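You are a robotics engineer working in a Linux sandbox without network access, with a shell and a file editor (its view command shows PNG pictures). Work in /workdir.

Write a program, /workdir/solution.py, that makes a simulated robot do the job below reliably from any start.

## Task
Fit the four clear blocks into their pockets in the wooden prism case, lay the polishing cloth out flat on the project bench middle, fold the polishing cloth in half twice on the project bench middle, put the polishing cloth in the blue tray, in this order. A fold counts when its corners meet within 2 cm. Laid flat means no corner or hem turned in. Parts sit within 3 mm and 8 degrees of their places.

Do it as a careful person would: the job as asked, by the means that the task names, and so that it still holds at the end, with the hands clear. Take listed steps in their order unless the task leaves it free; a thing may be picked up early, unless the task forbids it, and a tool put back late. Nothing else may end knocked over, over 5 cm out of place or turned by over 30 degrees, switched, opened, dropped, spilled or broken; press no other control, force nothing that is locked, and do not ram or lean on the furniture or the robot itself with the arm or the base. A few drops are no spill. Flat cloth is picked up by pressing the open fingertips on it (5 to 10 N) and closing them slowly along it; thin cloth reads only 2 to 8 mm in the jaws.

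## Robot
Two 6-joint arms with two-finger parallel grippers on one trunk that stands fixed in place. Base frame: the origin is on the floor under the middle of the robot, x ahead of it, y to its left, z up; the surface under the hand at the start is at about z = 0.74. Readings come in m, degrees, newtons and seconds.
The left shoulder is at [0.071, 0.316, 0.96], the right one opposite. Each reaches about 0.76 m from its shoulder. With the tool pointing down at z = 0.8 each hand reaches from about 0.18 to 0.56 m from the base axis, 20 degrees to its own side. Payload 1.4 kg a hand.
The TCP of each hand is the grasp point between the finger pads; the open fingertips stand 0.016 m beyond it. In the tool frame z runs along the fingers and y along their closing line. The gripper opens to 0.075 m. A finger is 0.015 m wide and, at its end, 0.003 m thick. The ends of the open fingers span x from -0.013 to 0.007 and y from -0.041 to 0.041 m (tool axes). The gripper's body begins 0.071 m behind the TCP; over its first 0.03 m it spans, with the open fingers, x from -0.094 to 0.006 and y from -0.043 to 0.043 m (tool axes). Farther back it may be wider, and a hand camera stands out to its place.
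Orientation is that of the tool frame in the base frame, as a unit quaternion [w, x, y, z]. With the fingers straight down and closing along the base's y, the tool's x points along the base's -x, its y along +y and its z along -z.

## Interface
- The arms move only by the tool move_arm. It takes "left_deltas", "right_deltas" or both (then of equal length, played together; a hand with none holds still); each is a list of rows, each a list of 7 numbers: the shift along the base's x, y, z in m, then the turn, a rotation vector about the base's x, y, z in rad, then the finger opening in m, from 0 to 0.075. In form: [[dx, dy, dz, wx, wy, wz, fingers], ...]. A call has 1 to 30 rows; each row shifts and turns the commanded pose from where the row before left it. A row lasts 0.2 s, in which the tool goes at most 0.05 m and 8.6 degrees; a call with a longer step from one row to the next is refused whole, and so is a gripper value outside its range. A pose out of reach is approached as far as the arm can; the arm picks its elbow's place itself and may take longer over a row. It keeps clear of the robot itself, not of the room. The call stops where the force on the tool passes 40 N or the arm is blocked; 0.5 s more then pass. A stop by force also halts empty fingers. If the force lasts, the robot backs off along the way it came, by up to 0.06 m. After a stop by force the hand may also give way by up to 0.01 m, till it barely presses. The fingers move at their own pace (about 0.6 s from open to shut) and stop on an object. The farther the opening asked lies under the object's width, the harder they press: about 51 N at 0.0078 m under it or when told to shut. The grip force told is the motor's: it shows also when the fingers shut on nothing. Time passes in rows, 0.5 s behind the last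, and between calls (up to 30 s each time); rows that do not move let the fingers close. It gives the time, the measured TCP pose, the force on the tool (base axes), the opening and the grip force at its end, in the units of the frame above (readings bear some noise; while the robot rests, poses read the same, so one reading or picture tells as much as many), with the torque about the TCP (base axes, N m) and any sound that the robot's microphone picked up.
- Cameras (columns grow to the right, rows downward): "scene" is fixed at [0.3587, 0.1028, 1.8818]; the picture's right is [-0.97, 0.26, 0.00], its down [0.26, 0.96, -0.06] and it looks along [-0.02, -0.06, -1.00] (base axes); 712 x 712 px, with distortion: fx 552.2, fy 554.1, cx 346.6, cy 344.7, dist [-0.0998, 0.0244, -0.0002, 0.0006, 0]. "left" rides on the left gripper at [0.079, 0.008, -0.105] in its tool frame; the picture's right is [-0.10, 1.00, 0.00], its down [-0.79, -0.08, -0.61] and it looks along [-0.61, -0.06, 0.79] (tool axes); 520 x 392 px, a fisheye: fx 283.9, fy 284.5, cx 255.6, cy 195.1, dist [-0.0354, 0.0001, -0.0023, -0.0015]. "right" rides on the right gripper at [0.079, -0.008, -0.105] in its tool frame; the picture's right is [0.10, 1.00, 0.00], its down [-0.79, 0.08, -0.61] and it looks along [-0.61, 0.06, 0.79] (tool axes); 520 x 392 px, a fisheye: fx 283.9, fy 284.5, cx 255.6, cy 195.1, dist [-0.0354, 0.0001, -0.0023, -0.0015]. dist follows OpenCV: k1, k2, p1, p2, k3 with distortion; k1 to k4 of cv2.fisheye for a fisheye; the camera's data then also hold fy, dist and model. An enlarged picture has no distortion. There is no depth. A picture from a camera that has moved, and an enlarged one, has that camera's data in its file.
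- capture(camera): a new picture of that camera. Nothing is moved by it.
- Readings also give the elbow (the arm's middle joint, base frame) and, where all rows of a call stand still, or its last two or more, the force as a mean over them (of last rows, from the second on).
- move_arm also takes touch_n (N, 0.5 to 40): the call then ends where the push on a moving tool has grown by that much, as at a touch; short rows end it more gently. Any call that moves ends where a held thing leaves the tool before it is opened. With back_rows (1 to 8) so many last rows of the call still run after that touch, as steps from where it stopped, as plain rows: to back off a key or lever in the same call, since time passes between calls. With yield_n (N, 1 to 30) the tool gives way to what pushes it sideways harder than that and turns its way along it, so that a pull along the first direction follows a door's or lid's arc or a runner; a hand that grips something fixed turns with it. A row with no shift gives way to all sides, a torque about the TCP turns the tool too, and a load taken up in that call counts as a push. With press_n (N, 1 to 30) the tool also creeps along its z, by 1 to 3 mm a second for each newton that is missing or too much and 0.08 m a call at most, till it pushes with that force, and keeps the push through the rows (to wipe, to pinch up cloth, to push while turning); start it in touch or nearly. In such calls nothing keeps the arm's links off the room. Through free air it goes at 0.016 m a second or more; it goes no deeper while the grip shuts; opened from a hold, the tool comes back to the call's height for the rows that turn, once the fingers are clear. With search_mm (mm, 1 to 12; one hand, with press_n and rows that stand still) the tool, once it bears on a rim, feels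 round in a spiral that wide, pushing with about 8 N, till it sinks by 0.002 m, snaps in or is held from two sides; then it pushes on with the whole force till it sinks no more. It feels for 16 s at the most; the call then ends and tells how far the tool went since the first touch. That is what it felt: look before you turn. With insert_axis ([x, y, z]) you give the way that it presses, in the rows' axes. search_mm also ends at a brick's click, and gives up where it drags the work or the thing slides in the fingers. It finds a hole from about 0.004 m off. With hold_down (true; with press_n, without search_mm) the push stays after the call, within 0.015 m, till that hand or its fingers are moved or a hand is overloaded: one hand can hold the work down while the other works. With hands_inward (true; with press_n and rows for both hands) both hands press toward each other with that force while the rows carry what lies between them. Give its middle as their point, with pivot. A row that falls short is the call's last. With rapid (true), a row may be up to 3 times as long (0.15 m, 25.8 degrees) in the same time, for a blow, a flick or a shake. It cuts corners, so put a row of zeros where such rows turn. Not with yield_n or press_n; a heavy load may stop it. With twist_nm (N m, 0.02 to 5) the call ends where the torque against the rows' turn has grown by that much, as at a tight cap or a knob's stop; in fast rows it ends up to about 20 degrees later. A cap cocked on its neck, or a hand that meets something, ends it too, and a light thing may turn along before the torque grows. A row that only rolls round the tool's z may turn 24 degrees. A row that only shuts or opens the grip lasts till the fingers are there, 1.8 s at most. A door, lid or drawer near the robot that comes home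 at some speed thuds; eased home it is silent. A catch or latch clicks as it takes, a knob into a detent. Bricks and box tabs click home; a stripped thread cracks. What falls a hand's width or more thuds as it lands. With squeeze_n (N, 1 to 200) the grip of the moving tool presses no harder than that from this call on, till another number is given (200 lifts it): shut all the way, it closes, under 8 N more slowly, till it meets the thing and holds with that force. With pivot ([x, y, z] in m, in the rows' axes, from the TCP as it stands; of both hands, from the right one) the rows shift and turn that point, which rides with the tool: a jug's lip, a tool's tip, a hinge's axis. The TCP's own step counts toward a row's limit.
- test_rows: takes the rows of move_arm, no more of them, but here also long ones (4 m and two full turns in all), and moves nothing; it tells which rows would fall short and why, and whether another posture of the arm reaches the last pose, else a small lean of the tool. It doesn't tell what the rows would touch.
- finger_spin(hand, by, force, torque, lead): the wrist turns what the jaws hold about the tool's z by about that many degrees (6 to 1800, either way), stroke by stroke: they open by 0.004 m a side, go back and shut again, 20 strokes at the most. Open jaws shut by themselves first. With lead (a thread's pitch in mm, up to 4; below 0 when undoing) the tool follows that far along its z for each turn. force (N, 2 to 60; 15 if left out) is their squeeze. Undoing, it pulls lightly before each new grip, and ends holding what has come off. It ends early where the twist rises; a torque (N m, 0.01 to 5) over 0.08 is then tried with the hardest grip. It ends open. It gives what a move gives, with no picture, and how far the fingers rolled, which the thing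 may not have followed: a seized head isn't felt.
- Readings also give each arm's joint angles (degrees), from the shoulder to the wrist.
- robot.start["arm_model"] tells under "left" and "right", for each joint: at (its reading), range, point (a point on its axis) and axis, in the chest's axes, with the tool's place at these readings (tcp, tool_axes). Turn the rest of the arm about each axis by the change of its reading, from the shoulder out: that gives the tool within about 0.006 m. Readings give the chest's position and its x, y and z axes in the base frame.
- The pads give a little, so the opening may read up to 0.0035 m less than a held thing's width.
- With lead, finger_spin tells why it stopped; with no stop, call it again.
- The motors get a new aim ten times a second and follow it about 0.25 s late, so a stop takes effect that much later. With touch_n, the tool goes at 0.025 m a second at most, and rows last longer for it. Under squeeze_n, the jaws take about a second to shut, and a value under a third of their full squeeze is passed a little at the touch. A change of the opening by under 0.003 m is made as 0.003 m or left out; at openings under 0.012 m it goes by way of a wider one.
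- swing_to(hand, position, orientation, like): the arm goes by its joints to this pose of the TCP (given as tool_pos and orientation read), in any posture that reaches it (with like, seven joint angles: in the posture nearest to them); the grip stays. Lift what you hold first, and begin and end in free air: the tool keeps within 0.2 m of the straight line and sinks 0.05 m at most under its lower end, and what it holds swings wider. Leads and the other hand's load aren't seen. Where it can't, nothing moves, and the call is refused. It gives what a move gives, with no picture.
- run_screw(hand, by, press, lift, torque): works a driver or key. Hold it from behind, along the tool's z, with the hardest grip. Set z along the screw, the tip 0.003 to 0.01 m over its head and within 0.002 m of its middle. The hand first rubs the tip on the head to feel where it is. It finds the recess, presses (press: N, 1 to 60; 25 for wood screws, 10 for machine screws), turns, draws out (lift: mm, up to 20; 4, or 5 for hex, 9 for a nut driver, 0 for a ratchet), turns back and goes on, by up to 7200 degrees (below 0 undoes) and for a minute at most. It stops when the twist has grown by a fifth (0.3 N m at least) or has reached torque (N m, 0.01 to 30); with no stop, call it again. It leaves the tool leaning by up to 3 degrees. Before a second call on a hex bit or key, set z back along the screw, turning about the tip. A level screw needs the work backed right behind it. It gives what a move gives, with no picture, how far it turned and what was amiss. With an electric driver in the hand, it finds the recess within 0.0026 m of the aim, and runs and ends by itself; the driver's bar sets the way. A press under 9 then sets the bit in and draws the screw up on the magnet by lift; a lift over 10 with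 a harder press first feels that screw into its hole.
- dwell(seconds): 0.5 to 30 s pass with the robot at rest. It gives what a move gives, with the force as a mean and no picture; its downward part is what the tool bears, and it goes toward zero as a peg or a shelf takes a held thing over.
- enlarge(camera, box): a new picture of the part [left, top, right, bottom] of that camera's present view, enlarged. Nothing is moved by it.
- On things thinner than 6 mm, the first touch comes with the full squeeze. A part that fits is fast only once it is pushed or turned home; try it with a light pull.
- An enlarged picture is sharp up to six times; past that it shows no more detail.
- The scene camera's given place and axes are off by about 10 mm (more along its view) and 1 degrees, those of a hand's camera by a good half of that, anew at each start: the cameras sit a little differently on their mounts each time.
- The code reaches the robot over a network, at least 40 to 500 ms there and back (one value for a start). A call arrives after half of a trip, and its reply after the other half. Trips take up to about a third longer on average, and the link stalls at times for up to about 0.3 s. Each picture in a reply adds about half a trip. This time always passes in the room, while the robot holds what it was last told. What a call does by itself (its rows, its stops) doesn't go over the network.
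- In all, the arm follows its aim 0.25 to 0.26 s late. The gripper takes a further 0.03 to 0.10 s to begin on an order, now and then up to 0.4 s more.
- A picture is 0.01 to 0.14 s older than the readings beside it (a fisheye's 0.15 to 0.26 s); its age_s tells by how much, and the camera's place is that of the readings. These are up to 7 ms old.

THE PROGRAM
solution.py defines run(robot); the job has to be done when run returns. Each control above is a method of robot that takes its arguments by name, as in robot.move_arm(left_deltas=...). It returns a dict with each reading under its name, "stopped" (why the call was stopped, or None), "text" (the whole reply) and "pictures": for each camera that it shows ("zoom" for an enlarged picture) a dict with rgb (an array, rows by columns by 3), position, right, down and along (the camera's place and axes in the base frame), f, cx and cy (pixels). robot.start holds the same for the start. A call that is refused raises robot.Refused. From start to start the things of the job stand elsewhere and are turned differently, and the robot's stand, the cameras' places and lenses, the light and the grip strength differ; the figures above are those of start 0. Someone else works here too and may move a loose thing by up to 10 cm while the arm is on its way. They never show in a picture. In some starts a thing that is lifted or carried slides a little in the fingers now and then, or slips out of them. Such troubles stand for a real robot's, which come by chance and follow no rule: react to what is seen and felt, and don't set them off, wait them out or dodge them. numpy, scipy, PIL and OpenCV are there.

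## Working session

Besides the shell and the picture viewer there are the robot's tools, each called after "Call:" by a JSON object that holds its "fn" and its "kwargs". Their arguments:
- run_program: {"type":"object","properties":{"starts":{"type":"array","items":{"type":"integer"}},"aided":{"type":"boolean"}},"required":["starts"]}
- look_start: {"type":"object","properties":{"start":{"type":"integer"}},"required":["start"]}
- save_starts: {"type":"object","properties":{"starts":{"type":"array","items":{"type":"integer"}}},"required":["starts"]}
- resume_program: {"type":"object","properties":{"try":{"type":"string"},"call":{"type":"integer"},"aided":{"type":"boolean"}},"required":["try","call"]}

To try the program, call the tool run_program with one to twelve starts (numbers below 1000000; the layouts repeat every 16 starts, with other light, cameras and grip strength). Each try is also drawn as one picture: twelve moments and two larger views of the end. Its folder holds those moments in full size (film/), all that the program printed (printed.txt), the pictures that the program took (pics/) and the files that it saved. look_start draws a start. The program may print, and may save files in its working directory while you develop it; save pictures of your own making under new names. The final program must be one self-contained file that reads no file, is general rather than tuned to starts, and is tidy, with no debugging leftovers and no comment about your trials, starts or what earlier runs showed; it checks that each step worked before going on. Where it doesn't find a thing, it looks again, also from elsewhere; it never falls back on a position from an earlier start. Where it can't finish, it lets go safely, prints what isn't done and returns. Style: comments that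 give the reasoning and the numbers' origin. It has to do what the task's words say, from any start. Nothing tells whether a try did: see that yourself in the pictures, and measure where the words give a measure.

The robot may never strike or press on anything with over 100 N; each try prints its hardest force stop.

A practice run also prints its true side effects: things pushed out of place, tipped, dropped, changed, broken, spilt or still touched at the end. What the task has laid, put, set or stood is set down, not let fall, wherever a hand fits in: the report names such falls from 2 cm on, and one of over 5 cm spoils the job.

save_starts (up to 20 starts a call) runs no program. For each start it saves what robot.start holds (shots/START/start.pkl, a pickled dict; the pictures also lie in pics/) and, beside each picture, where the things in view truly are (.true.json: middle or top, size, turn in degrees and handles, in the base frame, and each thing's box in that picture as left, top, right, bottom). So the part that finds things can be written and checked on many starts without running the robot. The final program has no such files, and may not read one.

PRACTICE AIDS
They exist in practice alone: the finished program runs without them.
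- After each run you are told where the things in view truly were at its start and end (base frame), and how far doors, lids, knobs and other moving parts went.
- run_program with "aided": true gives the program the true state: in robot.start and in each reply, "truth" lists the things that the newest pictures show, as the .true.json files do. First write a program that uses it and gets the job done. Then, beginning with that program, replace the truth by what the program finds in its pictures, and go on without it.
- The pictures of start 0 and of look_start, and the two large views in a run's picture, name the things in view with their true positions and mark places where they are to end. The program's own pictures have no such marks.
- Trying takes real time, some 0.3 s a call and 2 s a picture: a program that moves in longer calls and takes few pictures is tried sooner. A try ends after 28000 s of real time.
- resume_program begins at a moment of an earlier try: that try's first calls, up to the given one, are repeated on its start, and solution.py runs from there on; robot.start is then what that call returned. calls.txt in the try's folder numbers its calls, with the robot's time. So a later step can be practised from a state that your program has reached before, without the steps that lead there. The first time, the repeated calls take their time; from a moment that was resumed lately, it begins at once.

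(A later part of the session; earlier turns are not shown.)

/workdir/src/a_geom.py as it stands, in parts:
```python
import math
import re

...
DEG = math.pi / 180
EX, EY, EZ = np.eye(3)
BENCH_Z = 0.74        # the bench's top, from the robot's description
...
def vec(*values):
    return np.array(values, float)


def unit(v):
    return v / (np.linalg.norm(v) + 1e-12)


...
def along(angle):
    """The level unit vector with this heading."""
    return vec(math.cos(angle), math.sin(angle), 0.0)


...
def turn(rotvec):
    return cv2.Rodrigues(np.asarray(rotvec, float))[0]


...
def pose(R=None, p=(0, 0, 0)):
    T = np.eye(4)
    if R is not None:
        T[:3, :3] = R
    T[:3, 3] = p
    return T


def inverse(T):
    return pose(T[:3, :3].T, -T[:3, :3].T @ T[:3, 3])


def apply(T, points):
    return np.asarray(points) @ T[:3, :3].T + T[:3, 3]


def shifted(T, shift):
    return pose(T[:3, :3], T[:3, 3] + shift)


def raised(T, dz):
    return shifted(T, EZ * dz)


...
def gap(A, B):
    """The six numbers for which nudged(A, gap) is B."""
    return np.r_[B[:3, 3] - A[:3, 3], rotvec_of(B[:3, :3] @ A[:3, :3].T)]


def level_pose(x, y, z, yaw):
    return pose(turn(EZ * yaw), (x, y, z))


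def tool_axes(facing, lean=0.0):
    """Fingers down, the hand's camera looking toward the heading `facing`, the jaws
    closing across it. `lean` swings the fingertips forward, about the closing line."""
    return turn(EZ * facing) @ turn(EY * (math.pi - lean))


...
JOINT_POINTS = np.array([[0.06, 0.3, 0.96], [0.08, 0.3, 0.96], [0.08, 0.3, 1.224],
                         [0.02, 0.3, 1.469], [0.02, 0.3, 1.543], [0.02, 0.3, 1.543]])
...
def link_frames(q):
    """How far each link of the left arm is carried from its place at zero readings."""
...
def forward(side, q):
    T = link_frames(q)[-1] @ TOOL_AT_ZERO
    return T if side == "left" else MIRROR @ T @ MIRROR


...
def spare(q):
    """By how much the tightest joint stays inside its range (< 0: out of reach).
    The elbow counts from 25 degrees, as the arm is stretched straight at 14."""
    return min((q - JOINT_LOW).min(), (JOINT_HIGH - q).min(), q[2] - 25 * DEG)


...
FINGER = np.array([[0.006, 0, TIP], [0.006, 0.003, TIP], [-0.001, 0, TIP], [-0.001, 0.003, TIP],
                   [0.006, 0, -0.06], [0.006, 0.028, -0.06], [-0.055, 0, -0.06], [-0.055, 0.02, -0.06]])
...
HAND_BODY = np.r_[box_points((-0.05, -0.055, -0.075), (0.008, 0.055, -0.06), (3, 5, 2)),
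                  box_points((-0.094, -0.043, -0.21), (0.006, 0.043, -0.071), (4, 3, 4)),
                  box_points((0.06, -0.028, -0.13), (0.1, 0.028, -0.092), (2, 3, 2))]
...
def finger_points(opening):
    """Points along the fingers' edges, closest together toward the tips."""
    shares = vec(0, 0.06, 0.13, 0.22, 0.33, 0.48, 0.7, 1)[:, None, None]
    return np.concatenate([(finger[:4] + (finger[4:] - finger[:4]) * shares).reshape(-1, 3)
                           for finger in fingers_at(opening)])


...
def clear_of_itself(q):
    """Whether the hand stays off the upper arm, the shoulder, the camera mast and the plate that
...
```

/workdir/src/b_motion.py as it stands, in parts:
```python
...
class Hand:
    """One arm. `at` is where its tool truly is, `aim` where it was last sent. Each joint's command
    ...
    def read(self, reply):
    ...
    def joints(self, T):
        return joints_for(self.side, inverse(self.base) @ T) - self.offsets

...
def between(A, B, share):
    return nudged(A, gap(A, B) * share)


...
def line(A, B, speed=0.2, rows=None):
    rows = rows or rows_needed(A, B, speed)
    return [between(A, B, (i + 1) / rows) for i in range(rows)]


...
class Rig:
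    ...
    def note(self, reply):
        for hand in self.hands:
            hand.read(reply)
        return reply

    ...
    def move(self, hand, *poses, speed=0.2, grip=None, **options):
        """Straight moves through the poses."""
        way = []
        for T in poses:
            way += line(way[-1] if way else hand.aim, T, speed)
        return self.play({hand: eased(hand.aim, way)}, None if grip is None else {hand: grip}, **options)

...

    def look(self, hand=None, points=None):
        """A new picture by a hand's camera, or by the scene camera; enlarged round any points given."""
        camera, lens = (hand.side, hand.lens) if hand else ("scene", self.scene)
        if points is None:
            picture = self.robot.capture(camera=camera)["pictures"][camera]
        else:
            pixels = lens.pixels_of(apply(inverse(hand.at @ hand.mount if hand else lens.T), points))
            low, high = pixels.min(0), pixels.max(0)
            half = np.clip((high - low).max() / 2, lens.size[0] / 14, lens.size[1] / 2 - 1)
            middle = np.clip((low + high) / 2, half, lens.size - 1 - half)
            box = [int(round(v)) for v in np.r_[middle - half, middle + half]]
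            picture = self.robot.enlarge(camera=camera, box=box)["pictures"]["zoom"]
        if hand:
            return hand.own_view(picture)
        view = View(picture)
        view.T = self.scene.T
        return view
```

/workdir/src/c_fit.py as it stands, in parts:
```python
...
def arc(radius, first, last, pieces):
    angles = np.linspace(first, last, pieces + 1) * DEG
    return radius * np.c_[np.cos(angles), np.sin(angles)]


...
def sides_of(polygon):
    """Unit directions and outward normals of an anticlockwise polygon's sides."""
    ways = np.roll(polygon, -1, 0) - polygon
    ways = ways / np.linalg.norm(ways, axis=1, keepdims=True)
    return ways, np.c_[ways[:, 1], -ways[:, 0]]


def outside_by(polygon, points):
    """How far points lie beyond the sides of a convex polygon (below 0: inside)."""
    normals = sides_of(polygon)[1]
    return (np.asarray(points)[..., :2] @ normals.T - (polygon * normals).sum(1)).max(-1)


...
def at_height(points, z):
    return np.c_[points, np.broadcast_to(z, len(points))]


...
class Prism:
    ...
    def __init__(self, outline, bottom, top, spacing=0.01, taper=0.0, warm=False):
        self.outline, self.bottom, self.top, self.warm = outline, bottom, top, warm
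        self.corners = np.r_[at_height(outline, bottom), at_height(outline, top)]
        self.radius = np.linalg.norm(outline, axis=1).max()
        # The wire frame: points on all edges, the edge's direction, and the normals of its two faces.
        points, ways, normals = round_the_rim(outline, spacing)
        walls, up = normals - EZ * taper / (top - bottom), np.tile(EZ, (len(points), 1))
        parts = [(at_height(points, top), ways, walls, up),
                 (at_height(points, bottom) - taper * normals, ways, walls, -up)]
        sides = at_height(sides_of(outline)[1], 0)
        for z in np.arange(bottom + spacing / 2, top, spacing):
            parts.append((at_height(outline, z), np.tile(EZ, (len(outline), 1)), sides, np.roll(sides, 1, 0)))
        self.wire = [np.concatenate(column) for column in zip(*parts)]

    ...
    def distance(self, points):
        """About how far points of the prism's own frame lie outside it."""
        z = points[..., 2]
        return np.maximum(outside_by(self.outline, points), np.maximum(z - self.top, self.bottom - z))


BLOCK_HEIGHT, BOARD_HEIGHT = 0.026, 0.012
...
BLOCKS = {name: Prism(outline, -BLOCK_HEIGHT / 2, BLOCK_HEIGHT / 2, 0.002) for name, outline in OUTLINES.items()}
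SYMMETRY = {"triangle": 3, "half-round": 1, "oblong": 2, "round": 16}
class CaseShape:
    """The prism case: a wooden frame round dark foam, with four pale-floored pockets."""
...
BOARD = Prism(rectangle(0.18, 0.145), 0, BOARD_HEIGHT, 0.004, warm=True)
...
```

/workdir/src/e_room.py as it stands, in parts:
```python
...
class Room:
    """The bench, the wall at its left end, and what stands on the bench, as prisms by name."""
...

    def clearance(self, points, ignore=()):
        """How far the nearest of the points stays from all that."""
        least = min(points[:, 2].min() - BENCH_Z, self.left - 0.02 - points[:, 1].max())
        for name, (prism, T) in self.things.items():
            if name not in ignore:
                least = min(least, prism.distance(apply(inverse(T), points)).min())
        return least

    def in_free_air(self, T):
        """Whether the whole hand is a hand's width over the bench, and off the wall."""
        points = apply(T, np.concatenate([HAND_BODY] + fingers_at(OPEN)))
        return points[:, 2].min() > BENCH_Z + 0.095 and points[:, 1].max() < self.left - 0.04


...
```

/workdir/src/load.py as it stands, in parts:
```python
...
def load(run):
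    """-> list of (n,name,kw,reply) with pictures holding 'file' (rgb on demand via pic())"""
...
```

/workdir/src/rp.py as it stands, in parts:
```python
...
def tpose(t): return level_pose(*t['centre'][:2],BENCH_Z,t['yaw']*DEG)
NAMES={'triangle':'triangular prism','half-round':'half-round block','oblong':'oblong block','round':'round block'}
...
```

View /workdir/v/a.png

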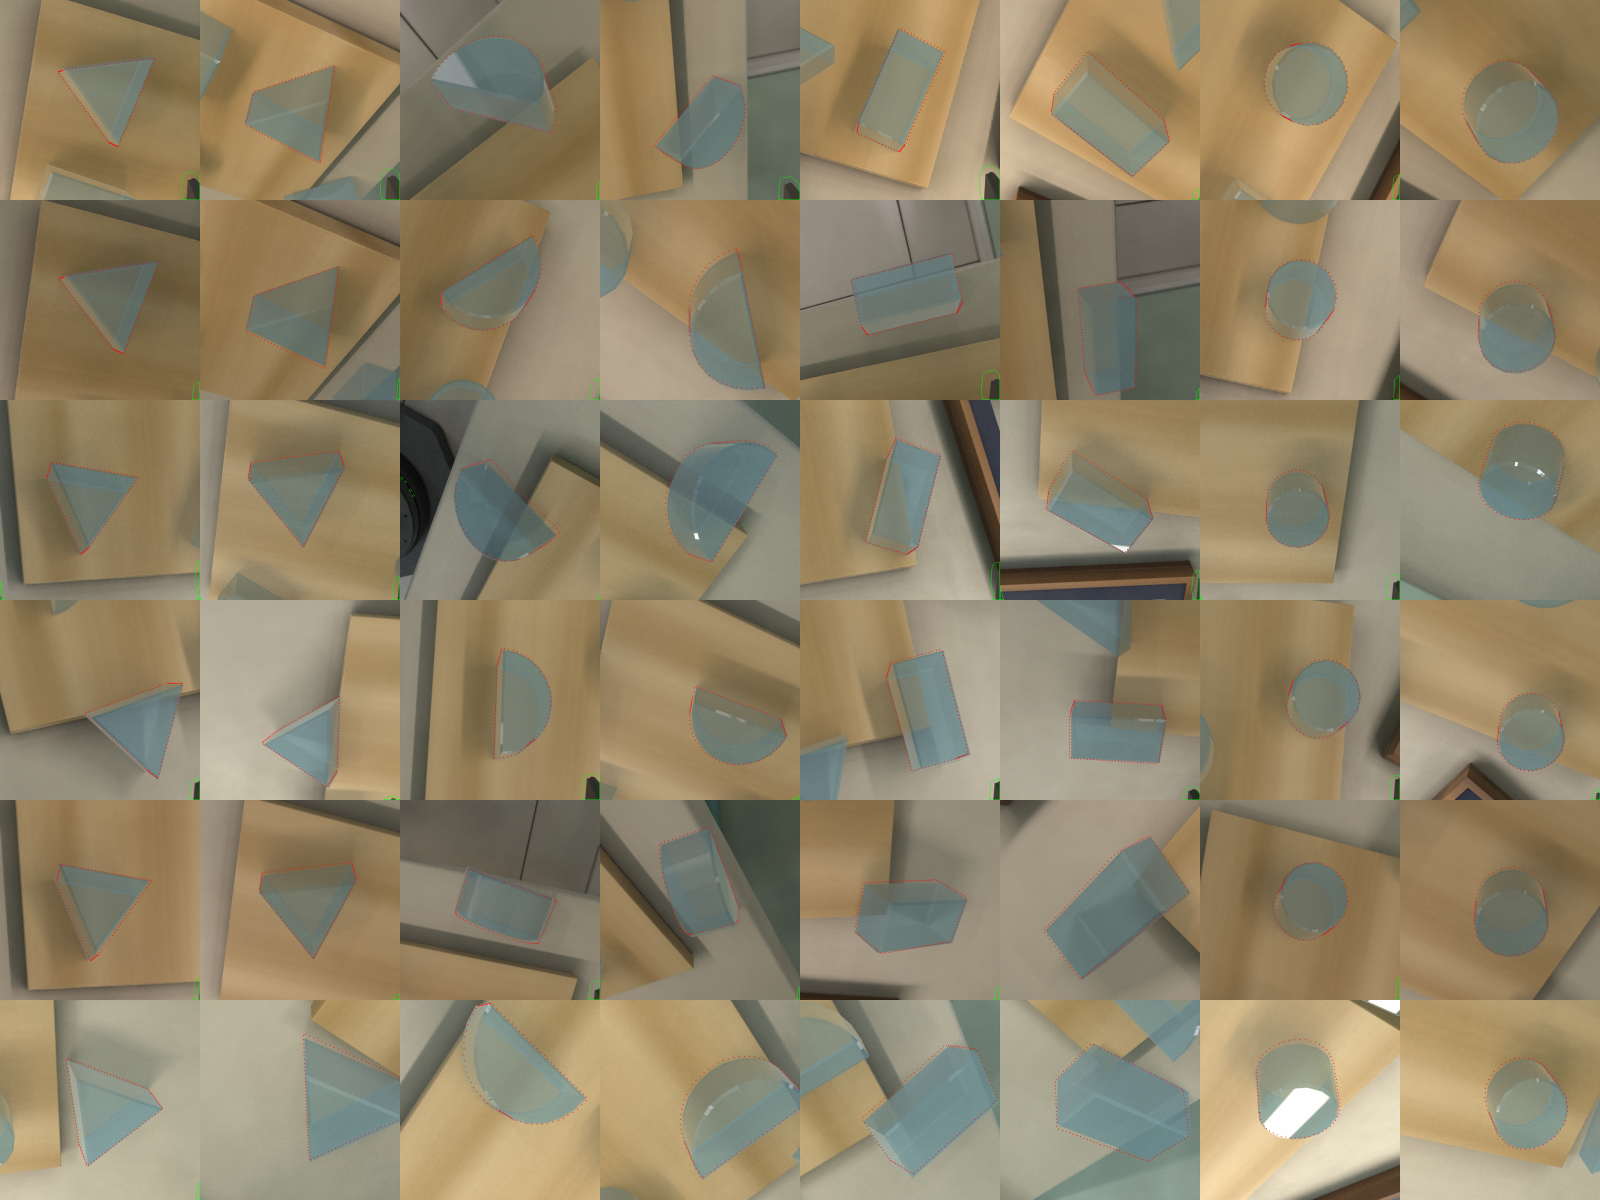

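```bash
cd /workdir; python3 - <<'EOF'
def rep(s,old,new):
    assert old in s,old
    return s.replace(old,new)
e=open('src/e_room.py').read()
old=e[e.index('    def clearance(self'):e.index('    def in_free_air')]
new='''    def clearance(self, points, ignore=(), bench=True):
        """How far the nearest of the points stays from all that (3 cm counts as far)."""
        least = min(0.03, self.left - 0.01 - points[:, 1].max(), points[:, 2].min() - BENCH_Z if bench else 1)
        low, high = points.min(0) - 0.03, points.max(0) + 0.03
        for name, (prism, T) in self.things.items():
            if name not in ignore and np.all(np.abs(T[:2, 3] - (low + high)[:2] / 2) < (high - low)[:2] / 2 + prism.radius):
                least = min(least, prism.distance(apply(inverse(T), points)).min())
        return least

    def body_clearance(self, hand, T):
        """The same for the hand's body and camera, and for the wrist, which is 9 cm thick."""
        frames = link_frames(hand.joints(T))
        wrist = np.array([apply(frames[2], JOINT_POINTS[3]), apply(frames[3], JOINT_POINTS[4])]) * vec(1, hand.sign, 1)
        return self.clearance(np.r_[apply(T, HAND_BODY), wrist + 0.045 * EY, wrist - 0.045 * EZ])

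'''
e=rep(e,old,new); open('src/e_room.py','w').write(e)
c=open('src/c_fit.py').read()
c=rep(c,'''        self.radius = np.linalg.norm(outline, axis=1).max()
''','''        self.radius = np.linalg.norm(outline, axis=1).max()
        self.normals = sides_of(outline)[1]
        self.reaches = (outline * self.normals).sum(1)
''')
c=rep(c,'sides = at_height(sides_of(outline)[1], 0)','sides = at_height(self.normals, 0)')
c=rep(c,'np.maximum(outside_by(self.outline, points), np','np.maximum((points[..., :2] @ self.normals.T - self.reaches).max(-1), np')
open('src/c_fit.py','w').write(c)
b=open('src/b_motion.py').read()
b=rep(b,'''    def look(self, hand''','''    def allows(self, hand, way):
        """Asks the robot whether the hand can go through this way from where it is."""
        stride = max(3, math.ceil(len(way) / 28))
        marks = [hand.command] + [forward(hand.side, hand.joints(T)) for T in way[::-1][::stride][::-1]]
        rows = [[float(v) for v in gap(A, B)] + [hand.grip] for A, B in zip(marks, marks[1:])]
        try:
            return "fall short" not in self.robot.test_rows(**{hand.side + "_deltas": rows})["text"]
        except self.robot.Refused:
            return False

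    def reset_command(self, hand):
        """Pressing leaves the command somewhere unknown; swing_to, in free air, sets it outright."""
        x, y, z, w = Rotation.from_matrix(hand.reading[:3, :3]).as_quat()
        hand.command, hand.aim, hand.lead = hand.reading, hand.at, np.zeros(6)
        self.note(self.robot.swing_to(hand=hand.side, position=hand.command[:3, 3].tolist(),
                                      orientation=[float(v) for v in (w, x, y, z)]))

    def look(self, hand''')
open('src/b_motion.py','w').write(b)
EOF
cat > src/g_plan.py <<'EOF'


# ---------------------------------------------------------------------------
# Planning how to take a block and where to put it
# ---------------------------------------------------------------------------

PAD = vec(0.0004, 0, 0.009)     # the middle of the pad's last 14 mm (tool axes)
EVEN_LEAN = 18 * DEG            # at this lean the wedge of a finger stands symmetric
CARRY_HEIGHT = 0.046            # over the blocks on the board, and low enough for a slip to do no harm
# A seated block stands 11 mm deep in the foam; the fingertips keep 2.5 mm over that.
TIP_LEVEL = -BLOCK_HEIGHT / 2 + 0.0135

# For each block: the heading of a closing line, a point on it midway between the jaws, the width
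# there, and a cost for how poorly it holds. The half-round's corners come last.
JAW_LINES = {
    "triangle": [(a, along(a) * 0.0075, 0.045, 0.0) for a in vec(90, 210, 330) * DEG],
    "half-round": [(90 * DEG, EY * 0.002, 0.028, 0.0), (0.0, EY * -0.0105, 0.056, 4.0)],
    "oblong": [(90 * DEG, np.zeros(3), 0.028, 0.0), (0.0, np.zeros(3), 0.056, 0.3)],
    "round": [(a, np.zeros(3), 0.0373, 0.0) for a in np.arange(11.25, 180, 22.5) * DEG],
}

Grasp = namedtuple("Grasp", "tool width cost seats")    # tool: in the block's frame; seats: leaves its foot free
Move = namedtuple("Move", "cost grasp opening goal seats")


@functools.cache
def grasps_for(name):
    """All ways to hold a block. The jaws may turn to any angle about their closing line."""
    lines = [(along(angle), middle, width, cost, True) for angle, middle, width, cost in JAW_LINES[name]]
    # For turning over a block that lies on its side: by its ends at half height, or by its two bases.
    lines += [(along(angle), middle, width, cost + 0.5, False) for angle, middle, width, cost in JAW_LINES[name]]
    if name == "half-round":
        lines[-1] = (EX, EY * -0.0035, 0.056, 2.0, False)
    lines.append((EZ, np.zeros(3), BLOCK_HEIGHT, 3.0, False))
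    grasps = []
    for axis, middle, width, cost, seats in lines:
        for y in (axis, -axis):
            for angle in np.arange(0, 360, 6) * DEG:
                z = turn(y * angle) @ (EX if axis is EZ else -EZ)
                R = np.array([np.cross(y, z), y, z]).T
                tool = pose(R, middle - R @ PAD)
                if seats:
                    tool = raised(tool, TIP_LEVEL - apply(tool, FINGER[:4])[:, 2].min())
                if not seats or z[2] < -0.7:
                    grasps.append(Grasp(tool, width, cost, seats))
    return grasps


def way_out(T):
    """Upward, as nearly as that keeps the jaws in the planes of what they straddle."""
    return unit(EZ - T[:3, 1] * T[2, 1])


def lowest_of(name, T):
    return apply(T, BLOCKS[name].corners)[:, 2].min()


def pose_cost(room, hand, T, opening, ignore):
    """How awkward it is to come down to the tool pose T with this opening; infinite if it can't be."""
    if T[2, 2] > -0.45:
        return math.inf
    above = shifted(T, way_out(T) * 0.04)
    slack = min(spare(hand.joints(T)), spare(hand.joints(above)))
    if slack < 2 * DEG:
        return math.inf
    fingers = finger_points(opening)
    tips = room.clearance(apply(T, fingers), ignore)
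    if tips < 0.0003:
        return math.inf
    tips = min(tips + 0.004, room.clearance(apply(between(T, above, 0.3), fingers), ignore))
    body = room.body_clearance(hand, T)
    if tips < 0.001 or body < 0.005 or not clear_of_itself(hand.joints(T)):
        return math.inf
    lean = math.atan2(-T[2, 0], -T[2, 2]) * -1
    return (((lean - EVEN_LEAN / 2) / (25 * DEG)) ** 2 + max(0, 1 - slack / (15 * DEG)) * 1.5
            + max(0, 1 - body / 0.025) * 2 + max(0, 1 - tips / 0.004) + (T[2, 1] / 0.5) ** 2)


class Planner:
    """Chooses moves for one block, given where everything is now."""

    def __init__(self, room, hand, name):
        self.room, self.hand, self.name, self.known = room, hand, name, {}

    def cost(self, T, opening):
        key = (np.round(T[:3] * 2000).astype(int).tobytes(), round(opening, 4))
        if key not in self.known:
            self.known[key] = pose_cost(self.room, self.hand, T, opening, (self.name,))
        return self.known[key]

    def picks(self, block, grasps):
        """(cost, grasp, opening) for the grasps that can take the block where it lies; the jaws
        come down 8 mm wide of it on each side, or 4 mm where it is tight."""
        found = []
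        for grasp in grasps:
            for extra, surcharge in ((0.016, 0.0), (0.008, 1.0)):
                cost = self.cost(block @ grasp.tool, grasp.width + extra)
                if cost < math.inf:
                    found.append((cost + grasp.cost + surcharge, grasp, grasp.width + extra))
                    break
        return sorted(found, key=lambda pick: pick[0])

    def seatings(self, grasp, pocket):
        """(cost, the block's pose) for each way round in which this grasp can seat it."""
        count = SYMMETRY[self.name]
        goals = [pocket @ pose(turn(EZ * 2 * math.pi * i / count)) for i in range(count)]
        costs = [(self.cost(goal @ grasp.tool, grasp.width + 0.006), goal) for goal in goals]
        return [(cost, goal) for cost, goal in costs if cost < math.inf]

    def roll_cost(self, A, B):
        return abs(self.hand.joints(A)[5] - self.hand.joints(B)[5]) / (180 * DEG)

    def direct_moves(self, block, pocket):
        grasps = [grasp for grasp in grasps_for(self.name) if grasp.seats]
        return sorted((Move(cost + seating + self.roll_cost(block @ grasp.tool, goal @ grasp.tool), grasp, opening, goal, True)
                       for cost, grasp, opening in self.picks(block, grasps)
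                       for seating, goal in self.seatings(grasp, pocket)), key=lambda move: move.cost)

    def free_spots(self, near):
        """Level places for a block, well clear of all else and in easy reach, on the board or the bench."""
        room, spots = self.room, []
        for x, y in itertools.product(np.arange(room.front + 0.06, room.front + 0.42, 0.02), np.arange(0.15, room.left - 0.1, 0.02)):
            on_board = "board" in room.things and BOARD.distance(apply(inverse(room.things["board"][1]), vec(x, y, BENCH_Z))) <= 0 \
                and outside_by(BOARD.outline, apply(inverse(room.things["board"][1]), vec(x, y, 0))) < -0.03
            spot = vec(x, y, BENCH_Z + BOARD_HEIGHT * on_board)
            ring = at_height(np.r_[arc(0.035, 0, 315, 7), [[0, 0]]], 0.005) + spot
            space = room.clearance(ring, (self.name, "board") if on_board else (self.name,), bench=False)
            if space > 0.012:
                reach = np.linalg.norm(spot[:2] - self.hand.shoulder[:2])
                spots.append((((reach - 0.38) / 0.1) ** 2 + np.linalg.norm(spot - near) * 3 + (0.03 - space) * 60, spot))
        chosen = []
        for cost, spot in sorted(spots, key=lambda item: item[0]):
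            if len(chosen) < 5 and all(np.linalg.norm(spot - other) > 0.06 for _, other in chosen):
                chosen.append((cost, spot))
        return chosen

    def detours(self, block, pocket, picks):
        """Moves that lay the block flat somewhere from where another grasp can seat it. A block that
        is turned over may be let go on its edge up to 30 degrees short: it then settles by itself."""
        seating = [(min(cost for cost, _ in found) + grasp.cost, grasp) for grasp in grasps_for(self.name)
                   if grasp.seats for found in [self.seatings(grasp, pocket)] if found]
        seating = sorted(seating, key=lambda item: item[0])[:12]
        tilts = [np.eye(3)]
        if block[2, 2] < 0.7:
            down = block[:3, :3].T @ -EZ
            tilts += [turn(unit(np.cross(down, -EZ)) * -angle) for angle in vec(10, 20, 30) * DEG]
        moves = []
        for (spot_cost, spot), yaw in itertools.product(self.free_spots(block[:3, 3]), np.arange(0, 360, 30) * DEG):
            flat = level_pose(spot[0], spot[1], spot[2] + BLOCK_HEIGHT / 2, yaw)
            onward = min((cost + self.cost(flat @ grasp.tool, grasp.width + 0.016) for cost, grasp in seating), default=9.0)
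            for tilt, flip in itertools.product(tilts if onward < math.inf else [], (0, 1) if len(tilts) > 1 else (0,)):
                turned = turn(EY * math.pi * flip)
                goal = pose(flat[:3, :3] @ (turned @ tilt.T if flip else tilt), flat[:3, 3])
                goal = raised(goal, spot[2] - lowest_of(self.name, goal))
                for cost, grasp, opening in picks:
                    cost += self.cost(goal @ grasp.tool, grasp.width + 0.008) + (1 - tilt[2, 2]) * 12
                    if cost < math.inf:
                        cost += self.roll_cost(block @ grasp.tool, goal @ grasp.tool)
                        moves.append(Move(cost + onward + spot_cost + 1, grasp, opening, goal, False))
        return sorted(moves, key=lambda move: move.cost)

    def moves(self, block, pocket):
        """The moves that bring the block nearer to its pocket, the best first."""
        moves = self.direct_moves(block, pocket)
        if not moves or moves[0].cost > 4.5:
            picks = self.picks(block, grasps_for(self.name))
            moves += self.detours(block, pocket, picks[:40] if block[2, 2] < 0.7 else picks[:8])
        return sorted(moves, key=lambda move: move.cost)
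EOF
sed -i 's/^import math$/import functools\nimport itertools\nimport math/; s/^import re$/import re\nfrom collections import namedtuple/' src/a_geom.py
sed -i 's/lean = math.atan2(-T\[2, 0\], -T\[2, 2\]) \* -1/lean = math.atan2(-T[2, 0], -T[2, 2])/' src/g_plan.py
cat > src/t16.py <<'EOF'
from rp import *
T=pose(tool_axes(0.3,0.2)); print('lean check',math.atan2(-T[2,0],-T[2,2]))
CASE=CaseShape()
for s in map(int,sys.argv[1:]):
    st=pickle.load(open(f'shots/{s}/start.pkl','rb')); tr={}
    for c in ['scene','left','right']:
        for th in json.load(open(f'shots/{s}/pics/000_{c}.true.json'))['things']: tr[th['name']]=th
    z=tr['polishing cloth']['own_corners'][0]; room=Room(z[0]+0.055-0.24,z[1]-0.072+0.59); L=Hand('left',st)
    C=tpose(tr['wooden prism case']); room.things['case']=(CASE.box,C)
    if 'prism board' in tr: room.things['board']=(BOARD,tpose(tr['prism board']))
    pk={n:C@pose(None,(*CASE.POCKETS[n],CASE.FLOOR+0.013)) for n in NAMES}; B={}
    for n,f in NAMES.items():
        if f not in tr: continue
        t=tr[f]; P=level_pose(*t['centre'],t['yaw']*DEG)
        if t['tilt']>60: P=P@pose(turn(EX*math.pi/2))
        P=P@pose(None,-(BLOCKS[n].corners.max(0)+BLOCKS[n].corners.min(0))/2); B[n]=P; room.things[n]=(BLOCKS[n],P); room.things[n+'in']=(BLOCKS[n],pk[n])
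    out=[]
    for n in B:
        keep=room.things.pop(n+'in'); t0=time.time(); M=Planner(room,L,n).moves(B[n],pk[n]); room.things[n+'in']=keep
        if not M: out.append(f'{n} NONE'); continue
        m=M[0]; ln=lambda T:round(math.atan2(-T[2,0],-T[2,2])/DEG)
        out.append(f"{n[:4]} {m.cost:.1f} w{m.grasp.width*1e3:.0f} l{ln(B[n]@m.grasp.tool)}"+('' if m.seats else f' DETOUR l{ln(m.goal@m.grasp.tool)} t{math.acos(min(1,abs(m.goal[2,2])))/DEG:.0f}')+f' {time.time()-t0:.0f}s')
    print(s,' | '.join(out))
EOF
python3 src/t16.py $(seq 0 15)
```

```text
lean check 0.2000000000000003
0 tria 2.0 w45 l30 0s | half-round NONE | oblo 2.7 w28 l30 0s | roun 0.3 w37 l18 1s
1 tria 0.1 w45 l12 0s | half 1.4 w28 l6 0s | oblo 0.1 w28 l12 0s | roun 0.0 w37 l6 1s
2 tria 10.6 w45 l12 DETOUR l12 t0 1s | half 4.1 w28 l6 DETOUR l6 t0 1s | oblo 2.7 w28 l36 0s | roun 0.3 w37 l18 1s
3 tria 0.1 w45 l12 0s | half 0.3 w28 l6 0s | oblo 10.9 w56 l48 DETOUR l-42 t0 2s | roun 0.0 w37 l6 1s
4 tria 0.3 w45 l12 0s | half 2.0 w28 l30 0s | oblo 0.5 w28 l6 0s | roun 0.3 w37 l18 1s
5 tria 0.5 w45 l18 0s | half 6.4 w28 l6 DETOUR l6 t0 1s | oblo 0.2 w28 l6 0s | roun 0.1 w37 l6 1s
6 tria 0.9 w45 l24 0s | half 0.4 w28 l6 0s | oblo 0.4 w28 l18 0s | roun 0.1 w37 l6 1s
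7 tria 0.1 w45 l6 0s | half 2.3 w28 l6 DETOUR l6 t0 2s | oblo 0.9 w28 l24 0s | roun 1.5 w37 l30 1s
8 tria 0.5 w45 l18 0s | half 0.1 w28 l6 0s | oblo 0.6 w28 l6 0s | roun 0.1 w37 l6 1s
9 tria 4.2 w45 l42 0s | half 1.2 w28 l24 0s | oblo 0.7 w28 l24 0s | roun 0.1 w37 l6 1s
10 tria 0.9 w45 l24 0s | half-round NONE | oblo 0.1 w28 l12 0s | roun 0.1 w37 l6 1s
11 tria 0.9 w45 l24 0s | half 0.9 w28 l24 0s | oblo 0.1 w28 l12 0s | roun 0.0 w37 l6 1s
12 tria 0.2 w45 l12 0s | half 4.5 w56 l12 0s | oblo 0.6 w28 l6 0s | roun 0.4 w37 l18 1s
13 tria 0.7 w45 l18 0s | half 1.4 w28 l6 DETOUR l6 t0 2s | oblo 2.0 w28 l30 0s | roun 0.2 w37 l12 1s
14 tria 0.3 w45 l12 0s | half 0.9 w28 l6 0s | oblo 0.2 w28 l6 0s | roun 0.1 w37 l6 1s
15 tria 0.3 w45 l6 0s | half 0.5 w28 l6 0s | oblo 0.3 w28 l6 0s | roun 0.1 w37 l6 1s
```

```bash
cd /workdir; python3 - <<'EOF'
def rep(s,old,new):
    assert old in s,old
    return s.replace(old,new)
g=open('src/g_plan.py').read()
old=g[g.index('    lines = [(along(angle)'):g.index('def way_out')]
new='''    # Each line: its direction, middle, width and cost, and a direction in which the fingertips are to
    # end at a given level.
    lines = [(along(angle), middle, width, cost, EZ, TIP_LEVEL) for angle, middle, width, cost in JAW_LINES[name]]
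    # To turn over a block that lies on its side: by its ends at half height, or by its two bases.
    if name == "half-round":
        lines.append((EX, np.zeros(3), 0.056, 2.0, EY, -0.0108))
    else:
        lines += [(axis, middle, width, cost + 0.5, None, None) for axis, middle, width, cost, _, _ in lines]
    lines.append((EZ, np.zeros(3), BLOCK_HEIGHT, 3.0, None, None))
    grasps = []
    for axis, middle, width, cost, up, level in lines:
        for y, angle in itertools.product((axis, -axis), np.arange(0, 360, 6) * DEG):
            z = turn(y * angle) @ (EX if axis is EZ else -EZ)
            R = np.array([np.cross(y, z), y, z]).T
            tool = pose(R, middle - R @ PAD)
            if up is not None:
                tool = shifted(tool, up * (level - (apply(tool, FINGER[:4]) @ up).min()))
            if up is None or z @ up < -0.65:
                grasps.append(Grasp(tool, width, cost, up is EZ))
    return grasps


'''
g=rep(g,old,new); open('src/g_plan.py','w').write(g)
t=open('src/t16.py').read()
t=t.replace("        if not M:","        if len(sys.argv)<6: print(s,n,np.linalg.norm(pk[n][:2,3]-L.shoulder[:2]).round(3),[(round(g.width*1e3),round(math.atan2(-(pk[n]@g.tool)[2,0],-(pk[n]@g.tool)[2,2])/DEG),round(spare(L.joints(pk[n]@g.tool))/DEG),round(room.body_clearance(L,pk[n]@g.tool)*1e3)) for g in grasps_for(n) if g.seats and spare(L.joints(pk[n]@g.tool))>-11*DEG and n in('triangle','half-round')][:9])\n        if not M:")
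open('src/t16.py','w').write(t)
EOF
python3 src/t16.py 0 2 5 10 | grep -v '\[\]'
```

```text
lean check 0.2000000000000003
0 triangle 0.587 [(45, 48, 62, 12), (45, 42, 54, 18), (45, 36, 43, 26), (45, 30, 30, 30), (45, 24, 8, 30), (45, 48, 43, 24), (45, 42, 35, 30), (45, 36, 25, 30), (45, 30, 11, 30)]
0 half-round 0.504 [(28, 48, 61, -2), (28, 42, 68, 1), (28, 36, 75, 16), (28, 30, 66, 30), (28, 24, 57, 30), (28, 18, 46, 30), (28, 12, 32, 30), (28, 6, 13, 30), (56, 0, 15, 30)]
0 tria 2.0 w45 l30 0s | half-round NONE | oblo 2.7 w28 l30 0s | roun 0.3 w37 l18 2s
2 triangle 0.649 [(45, 48, 9, 12), (45, 48, 25, 9), (45, 42, 4, 18)]
2 half-round 0.586 [(28, 48, 46, 24), (28, 42, 38, 30), (28, 36, 27, 30), (28, 30, 11, 30), (56, -12, -6, 30), (56, -18, -5, 30), (56, -24, -5, 30), (56, -30, -5, 29), (56, -36, -5, 20)]
2 tria 7.3 w45 l48 2s | half 4.1 w28 l6 DETOUR l6 t0 2s | oblo 2.7 w28 l36 0s | roun 0.3 w37 l18 1s
5 triangle 0.549 [(45, 48, 66, 9), (45, 42, 65, 13), (45, 36, 57, 16), (45, 30, 47, 30), (45, 24, 35, 30), (45, 18, 19, 30), (45, 48, 59, 12), (45, 42, 61, 23), (45, 36, 53, 30)]
5 half-round 0.555 [(56, 48, 72, 11), (56, 42, 70, 17), (56, 36, 61, 19), (56, 30, 51, 30), (56, 24, 39, 30), (56, 18, 23, 30)]
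5 tria 0.5 w45 l18 0s | half 6.4 w28 l6 DETOUR l6 t0 1s | oblo 0.2 w28 l6 0s | roun 0.1 w37 l6 1s
10 triangle 0.574 [(45, -18, -5, 30), (45, -24, 9, 29), (45, -30, 10, 16), (45, -36, 10, 14), (45, -42, 10, 3), (45, -48, 10, -7), (45, 48, 20, 12), (45, 42, 12, 18), (45, 36, -5, 26)]
10 half-round 0.545 [(28, -6, 8, 30), (28, -12, 14, 30), (28, -18, 17, 30), (28, -24, 19, 30), (28, -30, 20, 30), (28, -36, 21, 30), (28, -42, 22, 24), (28, -48, 23, 11), (28, 48, 27, 24)]
10 tria 0.9 w45 l24 0s | half-round NONE | oblo 0.1 w28 l12 0s | roun 0.1 w37 l6 1s
```

```bash
cd /workdir && ls -la . src && cat build.sh && wc -l src/*.py
```

```text
.:
total 88
drwxr-xr-x  9 agent agent  4096 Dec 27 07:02 .
drwxr-xr-x 22 root  root   4096 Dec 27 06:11 ..
drwxr-xr-x  2 agent agent  4096 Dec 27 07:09 __pycache__
-rwxr-xr-x  1 agent agent   211 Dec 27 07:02 build.sh
drwxr-xr-x  2 agent agent  4096 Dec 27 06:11 pics
drwxr-xr-x 20 agent agent  4096 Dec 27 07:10 runs
drwxr-xr-x 18 agent agent  4096 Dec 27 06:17 shots
-rw-r--r--  1 agent agent 43743 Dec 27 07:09 solution.py
drwxr-xr-x  2 agent agent  4096 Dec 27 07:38 src
drwxr-xr-x  3 agent agent  4096 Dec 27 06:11 start0
drwxr-xr-x  2 agent agent  4096 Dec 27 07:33 v

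src:
total 220
drwxr-xr-x 2 agent agent  4096 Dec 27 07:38 .
drwxr-xr-x 9 agent agent  4096 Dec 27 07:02 ..
-rw-r--r-- 1 agent agent 10629 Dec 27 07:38 a_geom.py
-rw-r--r-- 1 agent agent 11811 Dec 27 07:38 b_motion.py
-rw-r--r-- 1 agent agent 14713 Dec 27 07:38 c_fit.py
-rw-r--r-- 1 agent agent  4710 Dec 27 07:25 d_calib.py
-rw-r--r-- 1 agent agent  1277 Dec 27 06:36 dev.py
-rw-r--r-- 1 agent agent  2386 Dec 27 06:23 e1.py
-rw-r--r-- 1 agent agent  2343 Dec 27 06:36 e2.py
-rw-r--r-- 1 agent agent  1826 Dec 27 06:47 e3.py
-rw-r--r-- 1 agent agent  1512 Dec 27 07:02 e4.py
-rw-r--r-- 1 agent agent  1628 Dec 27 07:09 e5.py
-rw-r--r-- 1 agent agent  3252 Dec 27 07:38 e_room.py
-rw-r--r-- 1 agent agent  5222 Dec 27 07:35 f_blocks.py
-rw-r--r-- 1 agent agent  9425 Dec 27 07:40 g_plan.py
-rw-r--r-- 1 agent agent  1360 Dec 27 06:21 k0.py
-rw-r--r-- 1 agent agent  1348 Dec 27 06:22 k1.py
-rw-r--r-- 1 agent agent  1374 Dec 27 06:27 load.py
-rw-r--r-- 1 agent agent   391 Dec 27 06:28 m1.py
-rw-r--r-- 1 agent agent  6331 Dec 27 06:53 m2.py
-rw-r--r-- 1 agent agent  1963 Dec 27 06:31 m3.py
-rw-r--r-- 1 agent agent  1223 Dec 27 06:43 m4.py
-rw-r--r-- 1 agent agent  1550 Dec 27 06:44 m5.py
-rw-r--r-- 1 agent agent  1521 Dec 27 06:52 m6.py
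-rw-r--r-- 1 agent agent  1698 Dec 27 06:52 m7.py
-rwxr-xr-x 1 agent agent   633 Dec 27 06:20 mont.py
-rw-r--r-- 1 agent agent  1452 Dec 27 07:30 rp.py
-rw-r--r-- 1 agent agent  1057 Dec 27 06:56 t1.py
-rw-r--r-- 1 agent agent  1654 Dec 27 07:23 t10.py
-rw-r--r-- 1 agent agent  1572 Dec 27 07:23 t11.py
-rw-r--r-- 1 agent agent   410 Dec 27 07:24 t12.py
-rw-r--r-- 1 agent agent  1258 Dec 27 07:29 t13.py
-rw-r--r-- 1 agent agent   582 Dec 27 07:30 t14.py
-rw-r--r-- 1 agent agent  1086 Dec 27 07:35 t15.py
-rw-r--r-- 1 agent agent  1913 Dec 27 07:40 t16.py
-rw-r--r-- 1 agent agent  1182 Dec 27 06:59 t2.py
-rw-r--r-- 1 agent agent  1643 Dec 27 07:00 t3.py
-rw-r--r-- 1 agent agent  2964 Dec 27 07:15 t4.py
-rw-r--r-- 1 agent agent   808 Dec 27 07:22 t5.py
-rw-r--r-- 1 agent agent  2240 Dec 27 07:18 t6.py
-rw-r--r-- 1 agent agent  1468 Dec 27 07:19 t7.py
-rw-r--r-- 1 agent agent  1012 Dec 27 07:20 t8.py
-rw-r--r-- 1 agent agent  1393 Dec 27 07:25 t9.py
#!/bin/bash
# build.sh eN : library + dev + experiment
cd /workdir; cat src/[a-z]_*.py src/dev.py src/$1.py > solution.py; python3 -m py_compile solution.py && python3 -m pyflakes solution.py 2>/dev/null | head
   274 src/a_geom.py
   236 src/b_motion.py
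   275 src/c_fit.py
    86 src/d_calib.py
    29 src/dev.py
    42 src/e1.py
    33 src/e2.py
    25 src/e3.py
    28 src/e4.py
    24 src/e5.py
    66 src/e_room.py
    88 src/f_blocks.py
   170 src/g_plan.py
    28 src/k0.py
    23 src/k1.py
    33 src/load.py
     7 src/m1.py
   113 src/m2.py
    34 src/m3.py
    20 src/m4.py
    27 src/m5.py
    24 src/m6.py
    31 src/m7.py
    15 src/mont.py
    25 src/rp.py
    14 src/t1.py
    26 src/t10.py
    29 src/t11.py
     5 src/t12.py
    19 src/t13.py
     9 src/t14.py
    13 src/t15.py
    24 src/t16.py
    16 src/t2.py
    27 src/t3.py
    45 src/t4.py
    14 src/t5.py
    32 src/t6.py
    19 src/t7.py
    15 src/t8.py
    18 src/t9.py
  2081 total
```

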